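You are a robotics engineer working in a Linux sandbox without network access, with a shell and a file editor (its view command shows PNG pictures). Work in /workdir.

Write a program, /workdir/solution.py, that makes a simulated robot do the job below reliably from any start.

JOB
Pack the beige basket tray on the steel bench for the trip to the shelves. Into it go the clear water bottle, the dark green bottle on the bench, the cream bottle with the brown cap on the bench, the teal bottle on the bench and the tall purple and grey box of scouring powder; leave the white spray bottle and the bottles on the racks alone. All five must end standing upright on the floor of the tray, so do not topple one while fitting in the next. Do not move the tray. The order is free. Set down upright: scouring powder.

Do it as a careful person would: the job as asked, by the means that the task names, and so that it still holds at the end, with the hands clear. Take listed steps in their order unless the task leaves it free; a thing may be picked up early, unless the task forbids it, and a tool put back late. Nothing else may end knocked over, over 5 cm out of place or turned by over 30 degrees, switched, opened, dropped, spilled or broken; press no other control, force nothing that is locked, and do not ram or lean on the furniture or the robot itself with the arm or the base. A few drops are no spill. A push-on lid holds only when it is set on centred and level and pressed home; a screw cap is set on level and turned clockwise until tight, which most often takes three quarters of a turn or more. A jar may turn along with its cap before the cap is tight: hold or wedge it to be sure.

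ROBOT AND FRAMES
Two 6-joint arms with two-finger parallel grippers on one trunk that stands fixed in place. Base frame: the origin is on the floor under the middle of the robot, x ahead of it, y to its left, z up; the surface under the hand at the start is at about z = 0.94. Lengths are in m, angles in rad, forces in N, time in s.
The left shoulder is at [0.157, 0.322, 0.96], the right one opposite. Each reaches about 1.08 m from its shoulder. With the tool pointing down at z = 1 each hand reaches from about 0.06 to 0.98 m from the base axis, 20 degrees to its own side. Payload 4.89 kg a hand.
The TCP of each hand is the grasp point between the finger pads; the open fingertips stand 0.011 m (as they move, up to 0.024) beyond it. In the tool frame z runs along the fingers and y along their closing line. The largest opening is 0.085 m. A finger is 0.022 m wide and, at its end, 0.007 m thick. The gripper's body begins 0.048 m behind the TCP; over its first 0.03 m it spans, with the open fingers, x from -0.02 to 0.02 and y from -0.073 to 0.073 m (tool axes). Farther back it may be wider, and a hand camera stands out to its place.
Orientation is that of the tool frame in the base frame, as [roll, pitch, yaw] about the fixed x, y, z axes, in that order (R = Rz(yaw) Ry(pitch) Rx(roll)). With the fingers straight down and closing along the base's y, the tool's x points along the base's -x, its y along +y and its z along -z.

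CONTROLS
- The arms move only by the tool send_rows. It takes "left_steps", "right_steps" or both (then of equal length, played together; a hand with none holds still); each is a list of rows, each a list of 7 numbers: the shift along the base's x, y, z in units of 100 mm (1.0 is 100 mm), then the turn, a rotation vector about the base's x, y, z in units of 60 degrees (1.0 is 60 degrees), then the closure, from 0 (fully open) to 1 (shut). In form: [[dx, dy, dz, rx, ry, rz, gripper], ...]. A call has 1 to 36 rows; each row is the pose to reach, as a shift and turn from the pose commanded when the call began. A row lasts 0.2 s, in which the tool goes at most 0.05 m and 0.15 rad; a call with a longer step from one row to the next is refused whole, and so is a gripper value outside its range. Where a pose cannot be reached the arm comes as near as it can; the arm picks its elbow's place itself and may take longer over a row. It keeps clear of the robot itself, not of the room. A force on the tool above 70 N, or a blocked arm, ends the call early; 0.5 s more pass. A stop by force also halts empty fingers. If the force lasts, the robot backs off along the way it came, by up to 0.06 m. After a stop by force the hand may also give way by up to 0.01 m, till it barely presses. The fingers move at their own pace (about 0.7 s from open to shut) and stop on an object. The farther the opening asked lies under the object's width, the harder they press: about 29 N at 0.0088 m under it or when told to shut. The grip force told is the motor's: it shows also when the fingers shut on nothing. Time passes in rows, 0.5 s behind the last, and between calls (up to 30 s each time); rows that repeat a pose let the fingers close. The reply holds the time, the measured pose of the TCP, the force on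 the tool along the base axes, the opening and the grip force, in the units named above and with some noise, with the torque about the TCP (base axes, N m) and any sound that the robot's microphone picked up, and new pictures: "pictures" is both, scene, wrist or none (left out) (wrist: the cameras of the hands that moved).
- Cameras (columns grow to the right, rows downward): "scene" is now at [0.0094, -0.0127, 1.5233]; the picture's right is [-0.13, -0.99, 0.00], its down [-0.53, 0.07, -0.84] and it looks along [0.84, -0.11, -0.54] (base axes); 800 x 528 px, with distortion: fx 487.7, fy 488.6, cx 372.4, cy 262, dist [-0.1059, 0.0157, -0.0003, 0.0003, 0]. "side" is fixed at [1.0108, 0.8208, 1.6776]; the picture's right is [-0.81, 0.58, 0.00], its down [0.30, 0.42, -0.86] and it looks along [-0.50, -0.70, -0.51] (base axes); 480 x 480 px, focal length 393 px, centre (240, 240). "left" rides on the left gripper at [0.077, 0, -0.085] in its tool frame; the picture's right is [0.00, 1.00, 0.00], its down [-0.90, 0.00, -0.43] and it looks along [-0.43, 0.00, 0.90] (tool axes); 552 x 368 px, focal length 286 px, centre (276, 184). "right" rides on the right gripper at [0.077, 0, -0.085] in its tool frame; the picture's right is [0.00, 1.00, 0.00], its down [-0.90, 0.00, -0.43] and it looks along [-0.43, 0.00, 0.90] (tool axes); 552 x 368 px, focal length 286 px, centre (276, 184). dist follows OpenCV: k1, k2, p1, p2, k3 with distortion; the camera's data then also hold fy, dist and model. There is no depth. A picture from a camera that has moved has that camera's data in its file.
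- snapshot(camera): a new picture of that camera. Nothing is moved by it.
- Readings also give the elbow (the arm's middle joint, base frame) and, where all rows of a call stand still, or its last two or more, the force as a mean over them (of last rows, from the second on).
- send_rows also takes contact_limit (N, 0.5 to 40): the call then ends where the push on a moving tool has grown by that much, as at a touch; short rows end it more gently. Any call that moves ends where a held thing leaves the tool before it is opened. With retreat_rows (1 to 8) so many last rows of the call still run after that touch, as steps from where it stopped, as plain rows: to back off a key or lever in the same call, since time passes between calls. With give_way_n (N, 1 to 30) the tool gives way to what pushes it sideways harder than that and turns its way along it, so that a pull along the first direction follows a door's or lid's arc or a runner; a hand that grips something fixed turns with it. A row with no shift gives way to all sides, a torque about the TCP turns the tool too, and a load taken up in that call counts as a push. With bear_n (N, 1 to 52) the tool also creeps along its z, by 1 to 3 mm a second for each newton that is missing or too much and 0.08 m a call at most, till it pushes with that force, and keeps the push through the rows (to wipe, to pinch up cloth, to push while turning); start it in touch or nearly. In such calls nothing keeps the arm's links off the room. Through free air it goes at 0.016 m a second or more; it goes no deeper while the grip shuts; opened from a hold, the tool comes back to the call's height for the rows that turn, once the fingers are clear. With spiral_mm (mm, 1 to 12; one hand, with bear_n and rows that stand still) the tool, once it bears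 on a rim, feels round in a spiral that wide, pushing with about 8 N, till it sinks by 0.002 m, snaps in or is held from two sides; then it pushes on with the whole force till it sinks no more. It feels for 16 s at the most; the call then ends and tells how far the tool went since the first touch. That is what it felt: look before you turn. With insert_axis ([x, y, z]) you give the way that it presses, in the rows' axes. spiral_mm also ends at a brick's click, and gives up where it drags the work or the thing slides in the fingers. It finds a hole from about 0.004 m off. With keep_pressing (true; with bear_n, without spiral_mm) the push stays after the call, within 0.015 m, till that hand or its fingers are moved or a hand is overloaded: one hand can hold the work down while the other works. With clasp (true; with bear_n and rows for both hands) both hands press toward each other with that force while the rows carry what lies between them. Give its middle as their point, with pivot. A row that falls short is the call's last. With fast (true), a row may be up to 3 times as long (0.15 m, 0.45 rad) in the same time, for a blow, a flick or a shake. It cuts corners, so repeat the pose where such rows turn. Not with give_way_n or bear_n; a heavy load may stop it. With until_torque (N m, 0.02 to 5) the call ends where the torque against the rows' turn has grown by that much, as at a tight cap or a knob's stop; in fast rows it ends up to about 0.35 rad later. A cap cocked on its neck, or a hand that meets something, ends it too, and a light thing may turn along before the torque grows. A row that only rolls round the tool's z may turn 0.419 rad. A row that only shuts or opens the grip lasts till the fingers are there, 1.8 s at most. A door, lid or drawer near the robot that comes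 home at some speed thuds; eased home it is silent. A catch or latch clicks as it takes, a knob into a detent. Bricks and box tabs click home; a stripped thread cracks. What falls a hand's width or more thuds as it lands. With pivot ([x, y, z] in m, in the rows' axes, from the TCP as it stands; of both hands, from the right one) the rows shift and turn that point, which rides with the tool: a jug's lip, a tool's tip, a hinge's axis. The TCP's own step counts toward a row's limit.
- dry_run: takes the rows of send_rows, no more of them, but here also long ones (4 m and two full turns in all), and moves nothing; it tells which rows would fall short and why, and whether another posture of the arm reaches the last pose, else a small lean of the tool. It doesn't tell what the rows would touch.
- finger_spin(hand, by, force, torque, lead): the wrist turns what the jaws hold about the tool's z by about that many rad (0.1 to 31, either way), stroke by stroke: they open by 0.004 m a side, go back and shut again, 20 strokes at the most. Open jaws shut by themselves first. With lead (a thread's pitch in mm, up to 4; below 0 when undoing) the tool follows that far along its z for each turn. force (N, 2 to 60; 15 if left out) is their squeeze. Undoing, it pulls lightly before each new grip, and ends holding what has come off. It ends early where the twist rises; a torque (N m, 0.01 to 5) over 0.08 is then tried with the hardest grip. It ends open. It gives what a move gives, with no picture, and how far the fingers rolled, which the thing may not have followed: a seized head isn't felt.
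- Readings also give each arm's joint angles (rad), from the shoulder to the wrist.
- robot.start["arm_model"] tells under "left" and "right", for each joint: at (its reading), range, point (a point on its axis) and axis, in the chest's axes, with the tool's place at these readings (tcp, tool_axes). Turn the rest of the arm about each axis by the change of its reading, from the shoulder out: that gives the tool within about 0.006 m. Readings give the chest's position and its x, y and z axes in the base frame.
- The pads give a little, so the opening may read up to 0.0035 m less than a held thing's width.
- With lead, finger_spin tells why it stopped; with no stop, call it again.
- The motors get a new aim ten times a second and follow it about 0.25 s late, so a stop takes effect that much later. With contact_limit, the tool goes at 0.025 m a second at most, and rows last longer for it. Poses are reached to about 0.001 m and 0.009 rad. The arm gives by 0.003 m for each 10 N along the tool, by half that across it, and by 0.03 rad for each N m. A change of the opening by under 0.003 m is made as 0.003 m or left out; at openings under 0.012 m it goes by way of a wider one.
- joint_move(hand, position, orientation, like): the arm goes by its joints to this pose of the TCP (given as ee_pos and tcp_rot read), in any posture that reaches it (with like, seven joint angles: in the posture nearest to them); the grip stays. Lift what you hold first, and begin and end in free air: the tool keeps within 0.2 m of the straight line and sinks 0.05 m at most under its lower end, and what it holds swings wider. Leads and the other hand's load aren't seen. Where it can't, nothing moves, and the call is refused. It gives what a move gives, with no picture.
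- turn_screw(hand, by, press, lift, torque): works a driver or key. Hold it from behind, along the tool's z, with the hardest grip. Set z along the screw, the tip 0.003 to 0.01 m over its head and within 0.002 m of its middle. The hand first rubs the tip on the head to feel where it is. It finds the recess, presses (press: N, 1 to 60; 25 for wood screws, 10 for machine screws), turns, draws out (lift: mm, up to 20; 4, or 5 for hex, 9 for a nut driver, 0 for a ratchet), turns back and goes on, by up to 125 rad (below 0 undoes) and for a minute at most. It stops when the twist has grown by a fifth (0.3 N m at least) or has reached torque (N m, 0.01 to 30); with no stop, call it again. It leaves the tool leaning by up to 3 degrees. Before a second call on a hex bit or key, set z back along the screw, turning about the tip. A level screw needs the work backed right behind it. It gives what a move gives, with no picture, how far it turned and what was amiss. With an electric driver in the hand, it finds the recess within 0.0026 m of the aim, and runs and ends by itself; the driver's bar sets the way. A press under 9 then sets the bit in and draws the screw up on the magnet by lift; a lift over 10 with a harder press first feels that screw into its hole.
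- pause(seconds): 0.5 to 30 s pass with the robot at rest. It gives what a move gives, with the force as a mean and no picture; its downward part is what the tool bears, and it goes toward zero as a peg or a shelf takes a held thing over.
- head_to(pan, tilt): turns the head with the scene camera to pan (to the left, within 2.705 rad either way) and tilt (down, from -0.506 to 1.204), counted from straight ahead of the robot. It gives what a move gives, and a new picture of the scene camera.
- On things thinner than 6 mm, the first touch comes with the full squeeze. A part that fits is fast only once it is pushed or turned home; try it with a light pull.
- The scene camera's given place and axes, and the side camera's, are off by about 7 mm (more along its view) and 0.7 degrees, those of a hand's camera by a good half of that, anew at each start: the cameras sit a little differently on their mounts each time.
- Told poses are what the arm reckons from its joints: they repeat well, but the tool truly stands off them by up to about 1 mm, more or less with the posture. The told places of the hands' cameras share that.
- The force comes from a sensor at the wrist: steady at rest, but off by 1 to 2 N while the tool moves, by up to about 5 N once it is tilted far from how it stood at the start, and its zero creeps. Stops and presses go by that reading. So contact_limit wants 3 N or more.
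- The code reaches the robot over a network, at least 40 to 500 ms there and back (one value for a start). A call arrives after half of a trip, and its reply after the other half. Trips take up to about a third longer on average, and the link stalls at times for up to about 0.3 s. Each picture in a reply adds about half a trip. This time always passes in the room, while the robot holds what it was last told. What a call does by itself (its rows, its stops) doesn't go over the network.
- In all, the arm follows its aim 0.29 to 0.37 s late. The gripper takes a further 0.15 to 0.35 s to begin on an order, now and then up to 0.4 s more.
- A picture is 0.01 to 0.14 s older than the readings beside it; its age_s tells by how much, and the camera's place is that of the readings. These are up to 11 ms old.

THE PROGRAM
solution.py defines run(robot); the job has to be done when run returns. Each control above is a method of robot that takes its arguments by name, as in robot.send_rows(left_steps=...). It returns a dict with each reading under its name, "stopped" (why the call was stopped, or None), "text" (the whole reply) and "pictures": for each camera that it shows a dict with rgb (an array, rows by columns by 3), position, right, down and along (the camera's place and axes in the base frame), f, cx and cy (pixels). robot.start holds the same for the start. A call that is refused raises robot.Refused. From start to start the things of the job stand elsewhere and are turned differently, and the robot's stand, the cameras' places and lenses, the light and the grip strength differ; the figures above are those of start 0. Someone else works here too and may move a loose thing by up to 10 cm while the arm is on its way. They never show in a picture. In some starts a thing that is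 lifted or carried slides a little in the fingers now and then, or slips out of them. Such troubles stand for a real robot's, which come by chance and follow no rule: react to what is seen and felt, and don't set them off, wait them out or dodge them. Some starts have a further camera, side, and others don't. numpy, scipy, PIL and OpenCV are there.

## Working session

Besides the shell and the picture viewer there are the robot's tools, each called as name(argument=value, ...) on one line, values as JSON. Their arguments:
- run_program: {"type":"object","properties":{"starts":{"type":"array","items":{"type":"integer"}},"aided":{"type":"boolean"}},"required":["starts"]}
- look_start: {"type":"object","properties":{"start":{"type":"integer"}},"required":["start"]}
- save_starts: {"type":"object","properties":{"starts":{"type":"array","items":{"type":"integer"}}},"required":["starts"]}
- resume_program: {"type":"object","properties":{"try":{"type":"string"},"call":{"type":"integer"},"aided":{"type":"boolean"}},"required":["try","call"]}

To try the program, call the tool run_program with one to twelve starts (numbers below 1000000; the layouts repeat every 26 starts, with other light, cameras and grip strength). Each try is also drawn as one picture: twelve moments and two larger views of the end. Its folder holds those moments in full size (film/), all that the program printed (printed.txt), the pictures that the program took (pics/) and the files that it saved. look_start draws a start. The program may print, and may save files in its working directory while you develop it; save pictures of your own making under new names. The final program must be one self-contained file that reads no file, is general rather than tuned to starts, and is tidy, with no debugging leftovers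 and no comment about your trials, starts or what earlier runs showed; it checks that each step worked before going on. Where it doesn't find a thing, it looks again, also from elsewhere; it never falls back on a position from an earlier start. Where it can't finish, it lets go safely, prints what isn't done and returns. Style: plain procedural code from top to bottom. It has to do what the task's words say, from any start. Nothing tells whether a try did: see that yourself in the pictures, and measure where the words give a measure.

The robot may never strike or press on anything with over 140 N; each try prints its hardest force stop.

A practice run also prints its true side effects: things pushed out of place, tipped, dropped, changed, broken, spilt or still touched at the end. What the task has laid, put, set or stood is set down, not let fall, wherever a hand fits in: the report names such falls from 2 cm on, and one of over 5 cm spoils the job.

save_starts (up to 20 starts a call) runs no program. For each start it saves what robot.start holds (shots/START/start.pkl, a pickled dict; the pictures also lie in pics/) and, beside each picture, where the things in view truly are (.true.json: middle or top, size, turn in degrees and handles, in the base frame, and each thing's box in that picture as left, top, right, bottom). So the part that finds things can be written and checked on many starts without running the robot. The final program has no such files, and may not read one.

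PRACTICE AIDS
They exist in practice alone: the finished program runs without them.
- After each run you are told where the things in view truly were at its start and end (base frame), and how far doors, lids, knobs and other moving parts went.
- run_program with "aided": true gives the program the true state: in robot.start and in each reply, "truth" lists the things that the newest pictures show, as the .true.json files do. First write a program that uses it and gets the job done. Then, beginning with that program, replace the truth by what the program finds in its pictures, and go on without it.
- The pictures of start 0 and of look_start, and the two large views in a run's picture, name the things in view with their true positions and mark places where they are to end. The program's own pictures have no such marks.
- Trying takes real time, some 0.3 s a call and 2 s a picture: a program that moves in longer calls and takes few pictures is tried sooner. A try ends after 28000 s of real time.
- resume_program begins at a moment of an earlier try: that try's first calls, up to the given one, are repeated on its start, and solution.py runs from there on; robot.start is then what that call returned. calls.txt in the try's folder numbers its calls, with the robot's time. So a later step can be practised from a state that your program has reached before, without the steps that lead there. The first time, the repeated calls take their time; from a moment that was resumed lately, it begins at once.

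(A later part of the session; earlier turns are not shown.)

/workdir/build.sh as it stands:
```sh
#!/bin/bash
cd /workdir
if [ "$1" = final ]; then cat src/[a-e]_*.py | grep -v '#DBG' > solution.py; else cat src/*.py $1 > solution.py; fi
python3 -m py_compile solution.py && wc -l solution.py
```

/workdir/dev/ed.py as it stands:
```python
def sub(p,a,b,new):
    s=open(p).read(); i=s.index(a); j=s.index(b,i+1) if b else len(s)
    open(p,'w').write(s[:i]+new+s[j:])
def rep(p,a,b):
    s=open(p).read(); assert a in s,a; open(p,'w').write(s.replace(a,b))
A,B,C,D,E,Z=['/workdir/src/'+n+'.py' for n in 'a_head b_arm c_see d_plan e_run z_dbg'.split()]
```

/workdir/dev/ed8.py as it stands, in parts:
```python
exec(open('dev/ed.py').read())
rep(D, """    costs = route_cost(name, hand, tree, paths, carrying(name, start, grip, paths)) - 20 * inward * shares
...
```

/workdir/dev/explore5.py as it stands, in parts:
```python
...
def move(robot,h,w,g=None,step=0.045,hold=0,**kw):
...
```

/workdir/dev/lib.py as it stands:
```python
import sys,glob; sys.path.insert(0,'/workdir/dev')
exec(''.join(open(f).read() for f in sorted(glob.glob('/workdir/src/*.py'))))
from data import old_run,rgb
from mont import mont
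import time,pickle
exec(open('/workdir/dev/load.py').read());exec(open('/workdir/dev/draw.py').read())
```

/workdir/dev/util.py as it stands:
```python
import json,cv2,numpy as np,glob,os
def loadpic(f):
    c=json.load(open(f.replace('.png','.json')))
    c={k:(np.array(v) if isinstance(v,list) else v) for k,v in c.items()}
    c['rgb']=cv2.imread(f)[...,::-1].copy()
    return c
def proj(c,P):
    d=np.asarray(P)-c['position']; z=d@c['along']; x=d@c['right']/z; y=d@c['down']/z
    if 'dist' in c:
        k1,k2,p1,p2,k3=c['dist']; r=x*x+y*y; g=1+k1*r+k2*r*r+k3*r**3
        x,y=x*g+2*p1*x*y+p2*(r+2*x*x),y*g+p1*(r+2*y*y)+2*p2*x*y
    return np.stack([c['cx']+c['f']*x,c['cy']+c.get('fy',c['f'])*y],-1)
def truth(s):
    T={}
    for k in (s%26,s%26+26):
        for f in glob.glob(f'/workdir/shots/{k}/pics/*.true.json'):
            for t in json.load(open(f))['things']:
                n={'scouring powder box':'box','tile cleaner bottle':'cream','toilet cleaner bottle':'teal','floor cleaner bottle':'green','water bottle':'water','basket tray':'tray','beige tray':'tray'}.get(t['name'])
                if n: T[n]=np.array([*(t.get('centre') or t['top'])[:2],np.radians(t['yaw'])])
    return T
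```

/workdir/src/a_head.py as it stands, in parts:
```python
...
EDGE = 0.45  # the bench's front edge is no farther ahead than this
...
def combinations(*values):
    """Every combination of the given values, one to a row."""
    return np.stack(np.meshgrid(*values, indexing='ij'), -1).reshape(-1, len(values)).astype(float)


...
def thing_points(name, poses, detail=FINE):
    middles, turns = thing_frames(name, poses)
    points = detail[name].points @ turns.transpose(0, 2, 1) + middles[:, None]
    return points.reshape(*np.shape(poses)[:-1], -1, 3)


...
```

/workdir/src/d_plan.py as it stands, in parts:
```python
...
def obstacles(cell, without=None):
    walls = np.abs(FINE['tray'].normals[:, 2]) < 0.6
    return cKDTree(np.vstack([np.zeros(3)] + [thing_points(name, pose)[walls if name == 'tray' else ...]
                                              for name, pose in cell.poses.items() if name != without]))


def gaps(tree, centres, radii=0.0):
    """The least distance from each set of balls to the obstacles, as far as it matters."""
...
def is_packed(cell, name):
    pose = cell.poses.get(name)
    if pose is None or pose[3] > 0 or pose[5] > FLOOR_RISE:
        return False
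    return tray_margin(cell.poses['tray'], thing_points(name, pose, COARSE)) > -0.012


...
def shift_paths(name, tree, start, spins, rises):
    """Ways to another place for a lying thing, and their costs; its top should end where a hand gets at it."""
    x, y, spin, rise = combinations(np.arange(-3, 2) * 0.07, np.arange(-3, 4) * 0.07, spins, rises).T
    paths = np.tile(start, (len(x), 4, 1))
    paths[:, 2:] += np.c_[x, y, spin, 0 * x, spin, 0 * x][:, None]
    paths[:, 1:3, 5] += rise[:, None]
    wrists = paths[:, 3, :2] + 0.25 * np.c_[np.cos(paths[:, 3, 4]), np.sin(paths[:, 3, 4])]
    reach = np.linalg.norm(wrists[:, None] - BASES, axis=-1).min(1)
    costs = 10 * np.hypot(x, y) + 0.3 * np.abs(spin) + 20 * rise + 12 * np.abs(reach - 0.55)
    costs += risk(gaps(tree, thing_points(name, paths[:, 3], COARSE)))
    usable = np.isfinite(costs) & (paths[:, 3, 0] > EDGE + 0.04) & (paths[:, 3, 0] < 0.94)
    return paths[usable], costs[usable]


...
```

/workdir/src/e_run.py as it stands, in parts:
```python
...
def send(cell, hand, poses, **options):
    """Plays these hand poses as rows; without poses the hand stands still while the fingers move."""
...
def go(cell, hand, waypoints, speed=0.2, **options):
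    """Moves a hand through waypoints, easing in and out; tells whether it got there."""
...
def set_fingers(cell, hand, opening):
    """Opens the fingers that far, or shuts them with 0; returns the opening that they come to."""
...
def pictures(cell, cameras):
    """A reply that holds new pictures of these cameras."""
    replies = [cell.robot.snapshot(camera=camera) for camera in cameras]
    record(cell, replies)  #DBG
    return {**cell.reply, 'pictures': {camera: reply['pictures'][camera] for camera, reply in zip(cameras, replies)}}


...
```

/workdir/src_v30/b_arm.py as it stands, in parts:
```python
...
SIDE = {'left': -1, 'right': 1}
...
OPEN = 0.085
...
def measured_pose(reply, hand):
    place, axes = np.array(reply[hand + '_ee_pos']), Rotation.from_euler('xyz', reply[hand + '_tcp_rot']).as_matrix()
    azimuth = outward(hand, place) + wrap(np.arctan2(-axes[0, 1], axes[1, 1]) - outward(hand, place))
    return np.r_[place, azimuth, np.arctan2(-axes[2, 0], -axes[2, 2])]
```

```bash
cd /workdir; (OMP_NUM_THREADS=1 timeout 570 python3 dev/t_far2.py 0 > dev/o1.txt 2>&1 & OMP_NUM_THREADS=1 timeout 570 python3 dev/t_far2.py 1 > dev/o2.txt 2>&1; wait); cat dev/o1.txt dev/o2.txt | sort -n | cut -c1-170
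```

```text
0 0 BAD cream [0.81 0.06 0.77] -1.7 box, teal, green, water 33s
1 0 OK  box [0.87 0.14 1.57] -1.6 turn box[-0.14  0.21]l6, raise box, box, teal, green, water 18s
2 0 OK  box [0.72 0.3  1.57] -3.1 turn box[0. 0.]l1, raise box, box, teal, green, water 18s
3 1 OK  teal [ 1.02 -0.47  1.57] -0.3 drag teal[-0.14  0.  ]r9, raise teal, teal, green, water 16s
4 2 OK  cream [ 0.97 -0.35  1.57] -1.1 drag cream[-0.07 -0.21]r13, raise cream, cream, box, teal, green, water 25s
5 2 OK  cream [ 0.94 -0.28  1.57] -1.1 box, teal, drag cream[-0.14 -0.07]r6, raise cream, cream, green, water 51s
6 2 OK  box [1.05 0.21 1.57] -0.4 teal, green, water, turn box[-0.21  0.14]l9, raise box, box 15s
7 2 OK  box [0.96 0.25 1.57] -0.4 turn box[-0.21  0.07]l5, raise box, box, teal, green, water 25s
8 2 OK  teal [ 0.98 -0.39  1.57] -0.2 drag teal[-0.14  0.  ]r8, raise teal, teal, green, water 10s
9 3 OK  cream [0.88 0.03 1.57] 1.6 drag cream[0.   0.14]l6, raise cream, cream, box, teal, green, water 31s
10 3 OK  cream [ 0.88 -0.03  1.57] 1.6 box, raise cream, cream, teal, green, water 31s
11 4 OK  cream [ 0.77 -0.38  1.57] -2.4 drag cream[-0.14  0.  ]r6, raise cream, cream, box, teal, green, water 24s
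12 4 OK  cream [ 1.03 -0.13  1.57] 0.8 box, teal, green, drag cream[-0.14 -0.14]r11, raise cream, water, cream 28s
13 4 OK  box [0.86 0.14 1.57] -1.1 teal, green, water, turn box[-0.07  0.21]l5, raise box, box 22s
14 4 OK  box [0.92 0.31 1.57] 0.5 turn box[-0.14  0.07]l3, raise box, box, teal, green, water 10s
15 4 OK  teal [ 0.81 -0.29  1.57] 1.4 drag teal[ 0.   -0.07]r5, raise teal, teal, green, water 9s
16 5 OK  cream [ 1.06 -0.18  1.57] -0.8 box, teal, green, drag cream[-0.21  0.  ]r9, raise cream, cream, water 14s
17 6 OK  cream [1.03 0.27 1.57] 1.3 box, drag cream[-0.14  0.07]l7, raise cream, cream, teal, green, water 12s
18 6 BAD cream [ 0.95 -0.    1.15] -1.9 box, teal, green, water 15s
19 7 OK  cream [0.82 0.07 0.58] 2.7 teal, green, water, box, raise cream, cream 69s
20 7 OK  cream [0.82 0.07 0.77] 2.7 teal, green, water, box, raise cream, cream 110s
21 7 OK  box [0.62 0.24 1.57] 2.8 turn box[0. 0.]l1, raise box, box, teal, green, water 18s
22 7 OK  box [0.96 0.11 1.57] -0.4 turn box[-0.21  0.14]l8, raise box, box, teal, green, water 15s
23 8 OK  cream [ 0.78 -0.1   1.57] -2.3 drag cream[ 0.07 -0.21]r5, raise cream, cream, box, teal, green, water 23s
24 8 OK  cream [0.98 0.11 1.57] 0.8 drag cream[-0.21  0.14]r35, raise cream, cream, box, teal, green, water 17s
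25 11 BAD cream [0.81 0.1  0.91] 2.9 box, teal, green, water 32s
26 12 OK  cream [1.03 0.18 1.57] 0.6 box, teal, green, water, drag cream[-0.21  0.  ]l9, raise cream, cream 23s
27 12 OK  box [0.89 0.54 1.57] 1.7 drag box[-0.14 -0.07]l4, raise box, box, teal, green, water 21s
28 12 OK  box [0.88 0.62 1.57] 1.7 turn box[-0.14 -0.07]l5, raise box, box, teal, green, water 27s
29 13 OK  teal [ 0.89 -0.17  1.57] 1.4 drag teal[-0.14  0.  ]r6, raise teal, teal, green, water 20s
30 13 OK  teal [ 1.02 -0.34  1.57] -0.2 drag teal[-0.14  0.  ]r9, raise teal, teal, green, water 13s
31 14 OK  box [0.96 0.53 1.57] 0.2 turn box[-0.21 -0.07]l4, raise box, box, teal, green, water 21s
32 15 OK  box [0.63 0.45 1.57] 2.9 turn box[0.07 0.  ]l2, raise box, box, teal, green, water 18s
33 15 OK  box [0.75 0.3  1.57] -1.8 turn box[0.07 0.  ]l2, raise box, box, teal, green, water 14s
34 16 OK  teal [ 0.88 -0.04  1.57] 1.0 drag teal[-0.07  0.14]l7, raise teal, teal, green, water 24s
35 18 OK  teal [ 0.95 -0.63  1.57] -1.2 drag teal[-0.14  0.07]r7, raise teal, teal, green, water 9s
36 19 OK  cream [ 0.98 -0.02  1.57] 0.9 box, teal, drag cream[-0.21 -0.21]r10, raise cream, cream, green, water 16s
37 19 OK  cream [ 0.97 -0.02  1.57] 0.9 drag cream[-0.14 -0.14]l14, raise cream, cream, box, teal, green, water 13s
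38 20 OK  cream [ 1.02 -0.13  1.57] -0.7 box, teal, drag cream[-0.14 -0.07]r9, raise cream, cream, green, water 13s
39 20 BAD cream [0.81 0.03 0.81] 2.5 box, teal, green, water 16s
40 20 OK  teal [ 0.92 -0.16  1.57] 0.6 drag teal[-0.21 -0.07]r8, raise teal, teal, green, water 6s
41 21 BAD cream [ 0.8  -0.09  1.1 ] -2.2 box, teal, green, water 14s
42 21 OK  box [0.67 0.19 1.57] -2.1 turn box[0.   0.14]l7, raise box, box, teal, green, water 15s
43 21 OK  box [0.84 0.49 1.57] 1.1 turn box[0. 0.]l1, raise box, box, teal, green, water 15s
44 21 OK  teal [ 0.95 -0.2   1.57] 1.1 drag teal[-0.14 -0.21]r8, raise teal, teal, green, water 14s
45 22 OK  cream [0.95 0.17 1.57] 1.6 box, drag cream[-0.07  0.  ]l7, raise cream, cream, teal, green, water 16s
46 22 BAD cream [0.95 0.17 1.24] 1.6 box, teal, green, water 9s
47 22 OK  box [0.86 0.5  1.57] 1.7 turn box[0. 0.]l2, raise box, box, teal, green, water 13s
48 22 OK  teal [ 0.99 -0.41  1.57] 0.5 drag teal[-0.21  0.14]r12, raise teal, teal, green, water 5s
49 23 OK  cream [0.87 0.01 1.57] 1.5 drag cream[-0.14 -0.07]l5, raise cream, cream, box, teal, green, water 18s
50 23 OK  cream [ 0.87 -0.    1.57] 1.5 drag cream[-0.14 -0.07]l5, raise cream, cream, box, teal, green, water 16s
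51 23 OK  box [0.96 0.51 1.57] 1.1 turn box[-0.21  0.  ]l23, raise box, box, teal, green, water 15s
52 23 OK  box [1.02 0.35 1.57] -0.5 turn box[-0.21  0.  ]l13, raise box, box, teal, green, water 14s
```

```bash
cd /workdir; ./build.sh
```

```text
1382 solution.py
```

run_program(starts=[257])

```text
start 257: the program ran to its end; ended at 270 s after 119 calls; force stops 0; side effects: none; picture: runs/033_start257/film.png
truly, at the start (base frame, m): scouring powder box middle [0.91, 0.406, 1.04], turned -27.0 degrees; beige tray top [0.541, 0.106, 0.943], turned 63.0 degrees; tile cleaner bottle middle [0.861, -0.115, 1.051], turned -5.0 degrees; toilet cleaner bottle middle [0.651, -0.248, 1.051], turned -170.0 degrees; floor cleaner bottle middle [0.515, -0.437, 1.051], turned 20.0 degrees; water bottle middle [0.42, 0.487, 1.046], turned 31.0 degrees; lid middle [0.42, 0.487, 1.15], turned 31.0 degrees; bottle cap middle [0.651, -0.248, 1.156], turned -170.0 degrees; bottle cap middle [0.515, -0.437, 1.156], turned 20.0 degrees; basket tray middle [0.541, 0.106, 0.978], turned 63.0 degrees; bottle cap middle [0.861, -0.115, 1.156], turned -5.0 degrees
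truly, at the end (base frame, m): scouring powder box middle [0.634, 0.156, 1.043], turned -119.0 degrees; beige tray top [0.541, 0.106, 0.943], turned 63.0 degrees; tile cleaner bottle middle [0.566, 0.08, 1.054], turned -31.0 degrees; toilet cleaner bottle middle [0.544, -0.013, 1.054], turned 139.0 degrees; floor cleaner bottle middle [0.434, 0.06, 1.054], turned 74.0 degrees; water bottle middle [0.528, 0.22, 1.049], turned 27.0 degrees; lid middle [0.528, 0.22, 1.153], turned 27.0 degrees
truly, parts that move: printer switch turns from 8 (shut) to -8 (open) degrees: 8 at the start, 8 to 8 on the way, 8 at the end; print key slides from 0 (shut) to 3 (open) mm: -0 at the start, -0 to -0 on the way, -0 at the end; printer lid turns from 0 (shut) to 100 (open) degrees: -0 at the start, -0 to -0 on the way, -0 at the end; price checker switch turns from 8 (shut) to -8 (open) degrees: 8 at the start, 8 to 8 on the way, 8 at the end; kitchen scale tare button slides from 0 (shut) to 2 (open) mm: -0 at the start, -0 to -0 on the way, -0 at the end
The teal bottle slipped out of the fingers.
All five things stand upright in the tray.
cpu 59s moves 6 slips 1 FOUND:teal
```

```bash
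cd /workdir; cat > dev/h_resume.py <<'E'


# practice harness: begins from a resumed moment with parked hands
real_first = first_survey
def first_survey(cell):
    cell.robot.start = pictures(cell, ('scene', *SIDE))
    return real_first(cell)
E
cat > dev/h_far.py <<'E'


# practice harness: pushes far things over, and ends once they are packed
HR = SimpleNamespace(rng=None, done=[])
real_bring = bring
def bring(cell, move):
    if HR.rng is None: HR.rng = np.random.default_rng(int(cell.robot.start['pictures']['scene']['f'] * 1000))
    if move.name not in TARGETS or move.name in HR.done or move.path[0, 3] > 0 or move.path[0, 0] < 0.76: return real_bring(cell, move)
    hand, start = move.hand, move.path[0]
    tree, best = obstacles(cell, move.name), None
    for h in HR.rng.permutation(4 if move.name == 'box' else 2) * (np.pi / 2 if move.name == 'box' else np.pi) + start[2] + np.pi / 2:
        d = np.array([np.cos(h), np.sin(h)]); lying = np.r_[start[:2] + 0.14 * d, start[2], np.pi / 2, h, 0]
        P = thing_points(move.name, lying)
        if gaps(tree, P) > 0.005 and P[:, 0].max() < 1.07 and -0.42 < P[:, 1].min() + 0.3 * (P[:, 0].min() > 0.88) and (best is None or d[0] > best[0]): best = d
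    if best is None: return real_bring(cell, move)
    HR.done.append(move.name); log('DROP', move.name, np.round(best, 2))
    set_fingers(cell, hand, OPEN if move.name == 'box' else 0.04)
    here = measured_pose(cell.reply, hand)
    if abs(np.cos(here[3]) * best[0] + np.sin(here[3]) * best[1]) < 0.75:
        go(cell, hand, [here + np.r_[0.085 * best, 0.005, 0, 0]], 0.1)
    else:
        set_fingers(cell, hand, 0)
        go(cell, hand, [here + np.r_[0.03 * best, 0.01, 0, -0.45 * np.sign(np.cos(here[3]) * best[0] + np.sin(here[3]) * best[1])]], 0.1)
        cell.closure[hand] = 0.0; send(cell, hand, None)
    go(cell, hand, [measured_pose(cell.reply, hand) + (-0.03, 0, 0.06, 0, 0)], 0.1)
    return None
real_next = next_move
def next_move(cell):
    if all(is_packed(cell, n) for n in TARGETS): return None
    return real_next(cell)
TARGETS = ('cream', 'teal')
E
./build.sh dev/h_resume.py
```

```text
1389 solution.py
```

resume_program(try="030_start257", call=16, aided=true)

```text
start 257: the program ran to its end; ended at 457 s after 157 calls; force stops 0; side effects: none; picture: runs/034_start257/film.png
truly, at the start (base frame, m): scouring powder box middle [0.91, 0.406, 1.04], turned -27.0 degrees; beige tray top [0.541, 0.106, 0.943], turned 63.0 degrees; tile cleaner bottle middle [0.861, -0.115, 1.051], turned -5.0 degrees; toilet cleaner bottle middle [0.651, -0.248, 1.051], turned -170.0 degrees; floor cleaner bottle middle [0.515, -0.437, 1.051], turned 20.0 degrees; water bottle middle [0.42, 0.487, 1.046], turned 31.0 degrees; lid middle [0.42, 0.487, 1.15], turned 31.0 degrees; bottle cap middle [0.651, -0.248, 1.156], turned -170.0 degrees; bottle cap middle [0.515, -0.437, 1.156], turned 20.0 degrees; basket tray middle [0.541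, 0.106, 0.978], turned 63.0 degrees; bottle cap middle [0.861, -0.115, 1.156], turned -5.0 degrees
truly, at the end (base frame, m): scouring powder box middle [0.573, 0.195, 1.043], turned -32.0 degrees; beige tray top [0.541, 0.106, 0.943], turned 63.0 degrees; tile cleaner bottle middle [0.629, 0.107, 1.054], turned 65.0 degrees; toilet cleaner bottle middle [0.559, 0.0, 1.054], turned 104.0 degrees; floor cleaner bottle middle [0.44, 0.037, 1.054], turned -25.0 degrees; water bottle middle [0.475, 0.127, 1.049], turned 28.0 degrees
truly, parts that move: printer switch turns from 8 (shut) to -8 (open) degrees: 8 at the start, 8 to 8 on the way, 8 at the end; print key slides from 0 (shut) to 3 (open) mm: -0 at the start, -0 to -0 on the way, -0 at the end; printer lid turns from 0 (shut) to 100 (open) degrees: -0 at the start, -0 to -0 on the way, -0 at the end; kitchen scale tare button slides from 0 (shut) to 2 (open) mm: -0 at the start, -0 to -0 on the way, -0 at the end; price checker switch turns from 8 (shut) to -8 (open) degrees: 8 at the start, 8 to 8 on the way, 8 at the end
The cream bottle has fallen over and has to be stood up.
The cream bottle has fallen over and has to be stood up.
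All five things stand upright in the tray.
cpu 122s moves 7 slips 0 FOUND:cream FOUND:cream MOVED:cream
```

```bash
cd /workdir; grep -v "shown\|locate\|look" runs/034_start257/log.txt | awk '/MOVE cream/{p=1} /MOVE (box|teal|green|water)/{print; p=0} p' | cut -c1-190 | head -70; ./build.sh dev/h_far.py
```

```text
MOVE cream right c15.8 [ 0.938 -0.257  1.023  0.662  0.4  ] [ 0.776 -0.479  7.453  1.605  5.897  0.   ] 0.4
    t=139.9 right n=19 [ 0.916 -0.273  1.123] [ 0  1  0  1 -4] w=0.0301 F=[-0.8, -0.9, -0.9] 
    t=145.6 right n=27 [ 0.937 -0.258  1.018] [ 0 -1 15 -2  1] w=0.0304 F=[-0.4, -0.7, -0.2] STOP stopped in row 25 (right hand): the force on the tool changed by as much as
    t=153.5 right n=36 [ 0.73  -0.466  1.016] [ 2  2 -2  3 13] w=0.0326 F=[4.9, 4.5, 10.8] 
    t=155.0 right n=0 [ 0.729 -0.467  1.016]  w=0.0326 F=[3.4, 4.4, 12.1] 
    t=157.9 right n=11 [ 0.706 -0.486  1.108] [-2 -2 -6 -1 -9] w=0.0301 F=[-0.6, -0.4, -1.8] 
    t=161.7 right n=15 [ 0.4  -0.5   1.42] [ 0  0  0 -5  0] w=0.0851 F=[-0.9, 0.4, -1.1] 
   err tray 2,-0,-1 | box 3,1,-0 | teal 2,-0,1 | green 3,-0,1 | water 1,-1,0
   FOUND cream [ 0.786 -0.464  1.525  1.623 -0.077  0.   ]
   err tray 2,-0,-1 | box 3,1,-0 | teal 2,-0,1 | green 3,-0,1 | water 1,-1,0 | cream 2,0,1 lean 93/91
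MOVE cream right c4.4 [ 0.891 -0.472  0.973 -0.077  0.12 ] [ 0.716 -0.458  1.075  0.    -0.527  0.   ] 0.84
    t=171.1 right n=18 [ 0.882 -0.471  1.077] [ 0  0  0  2 -5] w=0.0851 F=[-0.9, -0.3, -0.2] 
   refit cream [ -9.  -2. 327. -47.  30.   0.]
   err tray 2,-0,-1 | box 3,1,-0 | teal 2,-0,1 | green 3,-0,1 | water 1,-1,0 | cream -6,-2,20 lean 90/91
    t=174.7 right n=3 [ 0.874 -0.471  1.087] [ 0  0  0 -2  2] w=0.0851 F=[-0.4, -0.3, -0.6] 
   refit cream [ -3.  -2. 243.   1.  33.   0.]
   err tray 2,-0,-1 | box 3,1,-0 | teal 2,-0,1 | green 3,-0,1 | water 1,-1,0 | cream -9,-4,34 lean 90/91
    t=177.7 right n=3 [ 0.871 -0.469  1.092] [0 1 0 6 2] w=0.0851 F=[-0.9, -0.9, -1.2] 
   refit cream [  2.   1.   1.  18. -10.   0.]
   err tray 2,-0,-1 | box 3,1,-0 | teal 2,-0,1 | green 3,-0,1 | water 1,-1,0 | cream -7,-4,34 lean 91/91
    t=180.6 right n=3 [ 0.873 -0.47   1.089] [0 0 0 3 2] w=0.0851 F=[-0.7, -0.2, -0.5] 
    t=182.7 right n=0 [ 0.873 -0.47   1.089]  w=0.0506 F=[-1.1, -0.7, -0.9] 
    t=188.0 right n=23 [ 0.881 -0.471  0.985] [0 0 0 2 0] w=0.0506 F=[-0.8, 0.1, -0.5] 
  at grip [ 0 0.052922934 ]
    t=190.2 right n=0 [ 0.882 -0.47   0.985]  w=0.0326 F=[0.3, 0.1, -0.5] 
    t=197.6 right n=34 [ 0.7   -0.462  1.169] [-1  1  5  5  8] w=0.032 F=[0.6, 2.1, 5.4] 
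    t=198.8 right n=6 [ 0.7   -0.462  1.169] [ 0  1 17 -3  6] w=0.032 F=[-0.2, 2.6, -1.1] STOP stopped in row 3 (right hand): the force on the tool changed by as much as 
    t=200.1 right n=6 [ 0.701 -0.462  1.17 ] [ 0  1 17 -3 -4] w=0.0317 F=[0.1, 2.4, -3.1] STOP stopped in row 3 (right hand): the force on the tool changed by as much as 
  handled cream True
    t=202.2 right n=0 [ 0.701 -0.463  1.17 ]  w=0.0595 F=[-1.1, 1.7, -1.9] 
    t=205.1 right n=11 [ 0.656 -0.439  1.253] [0 1 0 0 3] w=0.0595 F=[0.7, 1.0, -2.0] 
    t=208.4 right n=13 [ 0.4  -0.5   1.42] [ 0  0  0 -1 -1] w=0.0851 F=[0.2, 0.1, -1.3] 
   MOVED cream [ 0.692 -0.452  1.097  0.     0.     0.   ]
   err tray 2,-0,-1 | box 3,1,-0 | teal 2,-0,1 | green 3,-0,1 | water 1,-1,0 | cream 3,-1,-1
MOVE cream right c2.5 [ 0.688 -0.454  1.164  0.45   0.5  ] [0.631 0.108 1.064 0.    0.    0.003] 0.5
    t=227.5 right n=10 [ 0.658 -0.469  1.261] [ 0  0  0  1 -1] w=0.0851 F=[-1.0, -0.2, -0.8] 
   refit cream [ -1.   1. -55.   0.   0.   0.]
   err tray 2,-0,-1 | box 3,1,-0 | teal 2,-0,1 | green 3,-0,1 | water 1,-1,0 | cream 2,-0,-4
    t=230.9 right n=3 [ 0.657 -0.467  1.26 ] [0 1 0 0 1] w=0.0851 F=[0.1, 0.2, -1.2] 
    t=236.2 right n=23 [ 0.687 -0.454  1.164] [ 0 -1  0  0  5] w=0.0851 F=[0.0, -0.1, -0.9] 
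  at grip [ 0 0.73524654 ]
    t=239.2 right n=0 [ 0.687 -0.454  1.164]  w=0.0323 F=[-0.2, 0.5, -0.8] 
    t=242.5 right n=13 [ 0.687 -0.453  1.269] [ 1  0  0  1 -3] w=0.0323 F=[-0.1, 0.1, -7.2] 
   err tray 2,-0,-1 | box 3,1,-0 | teal 2,-0,1 | green 3,-0,1 | water 1,-1,0 | cream 1,1,-4
    t=251.0 right n=34 [0.627 0.106 1.27 ] [0 1 0 0 1] w=0.0323 F=[-0.1, -0.5, -7.3] 
   err tray 2,-0,-1 | box 3,1,-0 | teal 2,-0,1 | green 3,-0,1 | water 1,-1,0 | cream 2,1,-4
    t=257.4 right n=25 [0.627 0.105 1.167] [ 0  0 10  0  1] w=0.0323 F=[-0.4, -0.2, -6.0] STOP stopped in row 24 (right hand): the force on the tool changed by as much as
  handled cream True
    t=259.5 right n=0 [0.627 0.105 1.167]  w=0.0605 F=[-0.6, 0.0, -1.3] 
    t=262.4 right n=11 [0.597 0.09  1.264] [0 0 1 0 0] w=0.0605 F=[0.1, -0.1, -1.5] 
    t=266.9 right n=19 [ 0.4   -0.5    1.419] [ 0  0 -1 -1 -3] w=0.0851 F=[0.2, 0.0, -1.0] 
   err tray 2,-0,-1 | box 3,1,-0 | teal 2,-0,1 | green 3,-0,1 | water 1,-1,0 | cream 2,1,-4
MOVE box left c4.5 [ 0.91   0.408  1.121 -0.476  0.5  ] [0.572 0.197 1.016 0.    0.    0.003] 0.5
MOVE teal right c1.9 [ 0.653 -0.248  1.165  0.282  0.   ] [ 0.557  0.    -1.371  0.     0.     0.003] 0.0
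MOVE green right c2.6 [ 0.518 -0.437  1.165 -0.037  0.   ] [ 0.441  0.037 -0.443  0.     0.     0.003] 0.0
MOVE water left c3.2 [0.421 0.486 1.156 0.432 0.   ] [0.476 0.127 0.053 0.    0.    0.003] 0.0
1413 solution.py
```

View /workdir/runs/034_start257/film.png

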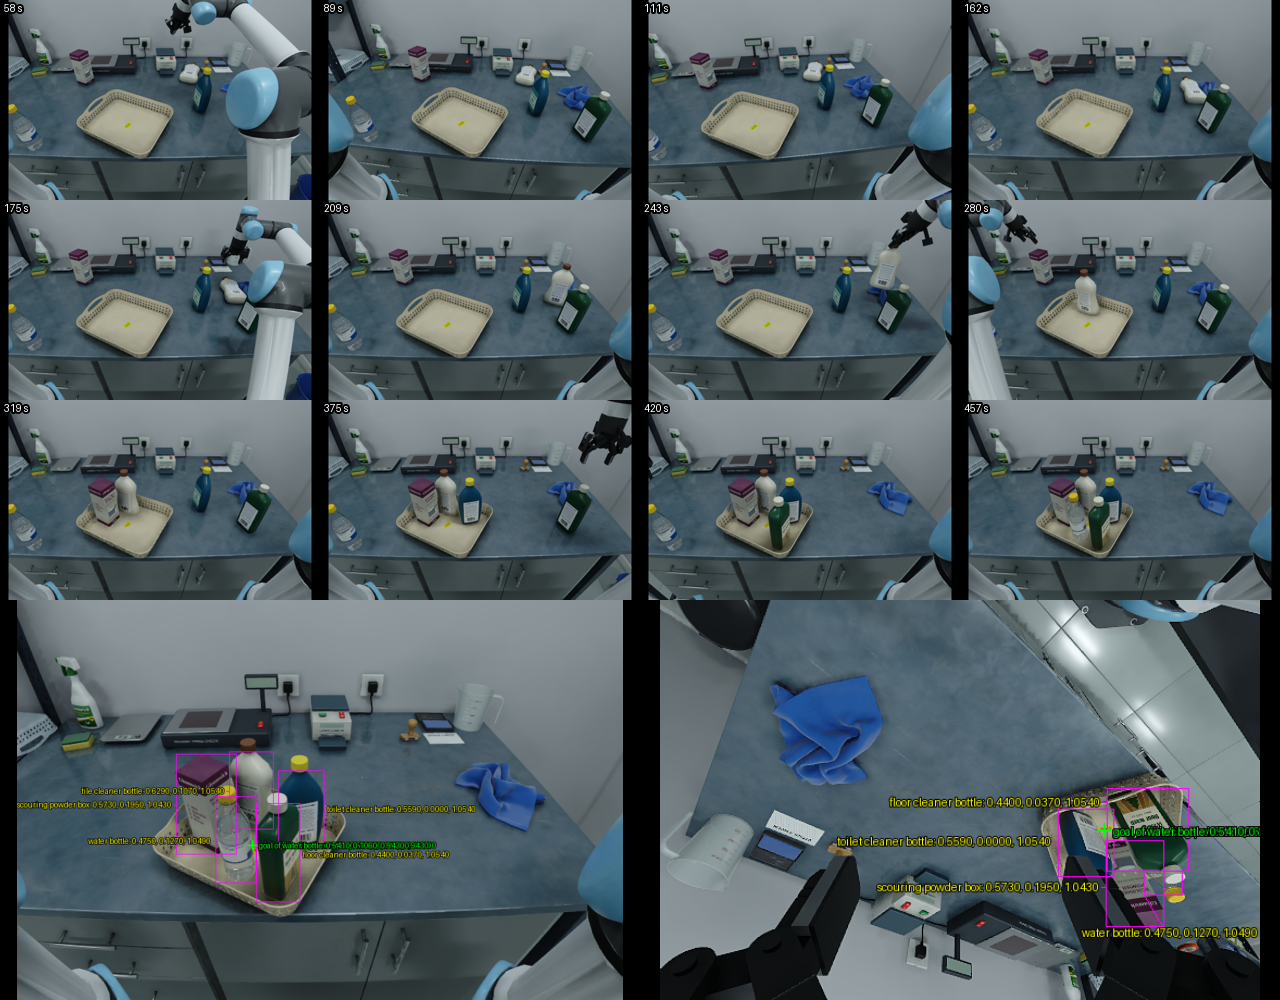

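```bash
cd /workdir; for f in runs/0[012]*/log.txt; do grep -A1 "refit" $f | grep -oE "(cream|teal|green) [-0-9,]+ lean (8|9)[0-9]/[0-9]+" | sed "s|^|$(echo $f | cut -d/ -f2) |"; done | head -40; ls runs/034_start257/pics | sed -n 1,400p | grep png | awk 'NR>18 && NR<40' | tr '\n' ' '
```

```text
011_start131 green 0,-1,-2 lean 90/90
011_start132 teal 1,-3,4 lean 90/92
011_start132 teal -0,-1,1 lean 91/92
011_start135 green -1,0,-80 lean 90/91
011_start135 green -2,0,-80 lean 90/91
011_start135 green -2,-0,-81 lean 90/91
011_start135 teal -5,-2,9 lean 94/92
017_start131 green -0,1,-2 lean 90/90
017_start132 green 1,0,1 lean 91/90
017_start132 teal -1,1,-3 lean 91/92
017_start132 teal -0,1,-2 lean 91/92
017_start133 teal -2,1,49 lean 83/83
017_start133 teal -2,1,49 lean 83/83
017_start133 teal -2,1,49 lean 83/83
017_start133 teal -2,1,49 lean 83/83
017_start134 cream 1,1,-0 lean 92/91
017_start134 cream 1,1,-0 lean 92/91
017_start134 cream 1,1,-0 lean 92/91
017_start134 teal -1,0,-2 lean 92/92
017_start134 cream 1,1,-0 lean 92/91
017_start134 teal 0,-2,0 lean 93/92
017_start134 cream 1,1,-0 lean 92/91
017_start134 cream 1,1,-0 lean 92/91
017_start147 teal -4,-1,2 lean 93/92
017_start147 teal -4,-1,2 lean 93/92
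017_start152 cream -3,1,-2 lean 91/91
017_start152 cream -3,1,-2 lean 91/91
017_start152 cream -3,1,-2 lean 91/91
017_start152 teal 1,2,7 lean 90/92
060_right.png 061_scene.png 063_right.png 064_scene.png 066_right.png 067_scene.png 072_right.png 081_scene.png 082_left.png 083_right.png 086_right.png 087_scene.png 090_right.png 094_right.png 095_scene.png 097_right.png 098_scene.png 104_scene.png 105_left.png 106_right.png 108_left.png 
```

```bash
cd /workdir; python3 - <<'E'
exec(open('dev/ed.py').read())
rep(D,'''    """Ways to another place for a lying thing, and their costs; its top should end where a hand gets at it."""''',
'''    """Ways to another place for a lying thing, and their costs.

    Its top should end where a hand gets at it, and it is kept from the back and the sides, where other things are."""''')
rep(D,"costs = 10 * np.hypot(x, y) + 0.3","costs = 10 * np.hypot(x, 2 * y) + 0.3")
rep(D,"""    usable = np.isfinite(costs) & (paths[:, 3, 0] > EDGE + 0.04) & (paths[:, 3, 0] < 0.94)
""","""    usable = np.isfinite(costs) & (paths[:, 3, 0] > EDGE + 0.04) & (paths[:, 3, 0] < 0.94)
    usable &= (paths[:, 3, 1] > min(start[1], -0.3) - 0.001) & (paths[:, 3, 1] < max(start[1], 0.5) + 0.001)
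""")
E
(OMP_NUM_THREADS=1 timeout 570 python3 dev/t_far2.py 0 0 4 5 9 11 12 16 17 23 24 26 27 29 > dev/o1.txt 2>&1 & OMP_NUM_THREADS=1 timeout 570 python3 dev/t_far2.py 1 34 35 36 37 38 40 44 45 48 49 51 52 53 54 55 56 > dev/o2.txt 2>&1; wait); cat dev/o1.txt dev/o2.txt | sort -n | cut -c1-170
```

```text
0 0 BAD cream [0.81 0.06 0.77] -1.7 box, teal, green, water 19s
4 2 OK  cream [ 0.97 -0.35  1.57] -1.1 box, teal, drag cream[-0.21  0.  ]r7, raise cream, cream, green, water 34s
5 2 OK  cream [ 0.94 -0.28  1.57] -1.1 box, teal, drag cream[-0.14  0.  ]r16, raise cream, cream, green, water 25s
9 3 OK  cream [0.88 0.03 1.57] 1.6 drag cream[0.   0.14]l8, raise cream, cream, box, teal, green, water 31s
11 4 OK  cream [ 0.77 -0.38  1.57] -2.4 drag cream[-0.14  0.  ]r6, raise cream, cream, box, teal, green, water 21s
12 4 OK  cream [ 1.03 -0.13  1.57] 0.8 box, teal, green, drag cream[-0.21 -0.14]r12, raise cream, water, cream 42s
16 5 OK  cream [ 1.06 -0.18  1.57] -0.8 box, teal, green, drag cream[-0.21  0.  ]r9, raise cream, cream, water 23s
17 6 OK  cream [1.03 0.27 1.57] 1.3 box, drag cream[-0.21  0.07]l8, raise cream, cream, teal, green, water 16s
23 8 OK  cream [ 0.78 -0.1   1.57] -2.3 drag cream[ 0.07 -0.14]r6, raise cream, cream, box, teal, green, water 28s
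24 8 OK  cream [0.98 0.11 1.57] 0.8 drag cream[-0.21  0.14]r36, raise cream, cream, box, teal, green, water 27s
26 12 OK  cream [1.03 0.18 1.57] 0.6 box, teal, green, water, drag cream[-0.21  0.  ]l9, raise cream, cream 34s
27 12 OK  box [0.89 0.54 1.57] 1.7 drag box[-0.14  0.  ]l5, raise box, box, teal, green, water 22s
29 13 OK  teal [ 0.89 -0.17  1.57] 1.4 drag teal[-0.14  0.  ]r6, raise teal, teal, green, water 14s
34 16 OK  teal [ 0.88 -0.04  1.57] 1.0 drag teal[-0.07  0.14]l9, raise teal, teal, green, water 9s
35 18 OK  teal [ 0.95 -0.63  1.57] -1.2 drag teal[-0.21  0.  ]r8, raise teal, teal, green, water 9s
36 19 OK  cream [ 0.98 -0.02  1.57] 0.9 drag cream[-0.14 -0.14]l15, raise cream, cream, box, teal, green, water 13s
37 19 OK  cream [ 0.97 -0.02  1.57] 0.9 drag cream[-0.14 -0.14]l15, raise cream, cream, box, teal, green, water 12s
38 20 OK  cream [ 1.02 -0.13  1.57] -0.7 box, teal, drag cream[-0.14 -0.07]r9, raise cream, cream, green, water 13s
40 20 OK  teal [ 0.92 -0.16  1.57] 0.6 drag teal[-0.14  0.  ]r8, raise teal, teal, green, water 6s
44 21 BAD teal [ 0.95 -0.2   1.57] 1.1 green, water 7s
45 22 OK  cream [0.95 0.17 1.57] 1.6 box, drag cream[-0.07  0.  ]l7, raise cream, cream, teal, green, water 14s
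48 22 OK  teal [ 0.99 -0.41  1.57] 0.5 drag teal[-0.21  0.14]r13, raise teal, teal, green, water 5s
49 23 OK  cream [0.87 0.01 1.57] 1.5 drag cream[-0.14 -0.07]l5, raise cream, cream, box, teal, green, water 19s
51 23 OK  box [0.96 0.51 1.57] 1.1 turn box[-0.21  0.  ]l23, raise box, box, teal, green, water 15s
52 23 OK  box [1.02 0.35 1.57] -0.5 turn box[-0.21  0.  ]l13, raise box, box, teal, green, water 13s
53 24 BAD cream [ 0.81 -0.02  0.96] -3.0 box, teal, green, water 34s
54 25 OK  cream [0.9  0.17 1.57] 1.9 box, raise cream, cream, teal, green, water 24s
55 25 BAD cream [ 0.81 -0.    1.  ] -2.8 box, teal, green, water 22s
56 25 OK  box [0.89 0.45 1.57] 0.8 turn box[-0.14  0.  ]l3, raise box, box, teal, green, water 17s
```

```bash
cd /workdir; python3 - <<'E'
exec(open('dev/ed.py').read())
rep(D,"combinations(np.arange(-3, 2) * 0.07, np.arange(-3, 4) * 0.07, spins, rises)","combinations(np.arange(-4, 2) * 0.07, np.arange(-3, 4) * 0.07, spins, rises)")
E
(OMP_NUM_THREADS=1 timeout 570 python3 dev/t_far2.py 0 44 24 5 12 > dev/o1.txt 2>&1 & OMP_NUM_THREADS=1 timeout 570 python3 dev/t_far2.py 1 36 48 51 52 6 13 > dev/o2.txt 2>&1; wait); cat dev/o1.txt dev/o2.txt | sort -n | cut -c1-170; ./build.sh dev/h_far.py; python3 - <<'E'
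import sys; sys.path.insert(0,'/workdir/dev')
from util import truth
import numpy as np
for s in range(26):
    T=truth(s); print(s,*[f'{n} {T[n][0]:.2f},{T[n][1]:.2f},{np.degrees(T[n][2])%180:.0f}' for n in ('cream','teal')],end=' | ' if s%2==0 else '\n')
E
```

```text
5 2 OK  cream [ 0.94 -0.28  1.57] -1.1 box, teal, drag cream[-0.14  0.  ]r16, raise cream, cream, green, water 30s
6 2 OK  box [1.05 0.21 1.57] -0.4 teal, green, water, turn box[-0.28  0.14]l10, raise box, box 21s
12 4 OK  cream [ 1.03 -0.13  1.57] 0.8 box, teal, green, drag cream[-0.21 -0.14]r12, raise cream, cream, water 26s
13 4 OK  box [0.86 0.14 1.57] -1.1 turn box[-0.21  0.21]l30, raise box, box, teal, green, water 18s
24 8 OK  cream [0.98 0.11 1.57] 0.8 drag cream[-0.21  0.14]r36, raise cream, cream, box, teal, green, water 19s
36 19 OK  cream [ 0.98 -0.02  1.57] 0.9 drag cream[-0.14 -0.14]l15, raise cream, cream, box, teal, green, water 24s
44 21 BAD teal [ 0.95 -0.2   1.57] 1.1 green, water 7s
48 22 OK  teal [ 0.99 -0.41  1.57] 0.5 drag teal[-0.28  0.14]r13, raise teal, teal, green, water 7s
51 23 OK  box [0.96 0.51 1.57] 1.1 turn box[-0.28 -0.07]l23, raise box, box, teal, green, water 15s
52 23 OK  box [1.02 0.35 1.57] -0.5 turn box[-0.28  0.07]l12, raise box, box, teal, green, water 10s
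1416 solution.py
0 cream 0.83,0.18,173 teal 0.77,-0.48,158 | 1 cream 0.93,0.08,82 teal 0.92,-0.43,71
2 cream 0.88,-0.16,26 teal 0.79,-0.36,80 | 3 cream 0.88,-0.19,0 teal 0.90,-0.42,36
4 cream 0.94,-0.22,133 teal 0.76,-0.51,168 | 5 cream 0.93,-0.06,46 teal 0.92,-0.38,51
6 cream 0.99,0.12,164 teal 0.89,-0.28,168 | 7 cream 0.90,0.03,64 teal 0.73,-0.39,156
8 cream 0.88,0.01,137 teal 0.69,-0.46,173 | 9 cream 0.87,-0.23,14 teal 0.57,-0.60,43
10 cream 0.94,0.03,140 teal 0.90,-0.20,94 | 11 cream 0.96,0.06,74 teal 0.84,-0.43,101
12 cream 0.94,0.12,123 teal 0.75,-0.50,20 | 13 cream 0.88,0.11,51 teal 0.86,-0.31,168
14 cream 0.93,0.12,11 teal 0.77,-0.47,177 | 15 cream 0.85,0.04,143 teal 0.67,-0.29,106
16 cream 0.80,-0.03,7 teal 0.78,-0.20,146 | 17 cream 0.93,-0.11,12 teal 0.91,-0.34,137
18 cream 0.79,-0.14,60 teal 0.91,-0.51,20 | 19 cream 0.89,-0.13,141 teal 0.47,-0.28,112
20 cream 0.92,-0.06,52 teal 0.77,-0.27,127 | 21 cream 0.90,0.04,144 teal 0.86,-0.38,151
22 cream 0.95,0.05,0 teal 0.81,-0.50,116 | 23 cream 0.86,-0.12,175 teal 0.65,-0.25,10
24 cream 0.95,0.00,10 teal 0.89,-0.40,63 | 25 cream 0.94,0.04,108 teal 0.55,-0.48,141
```

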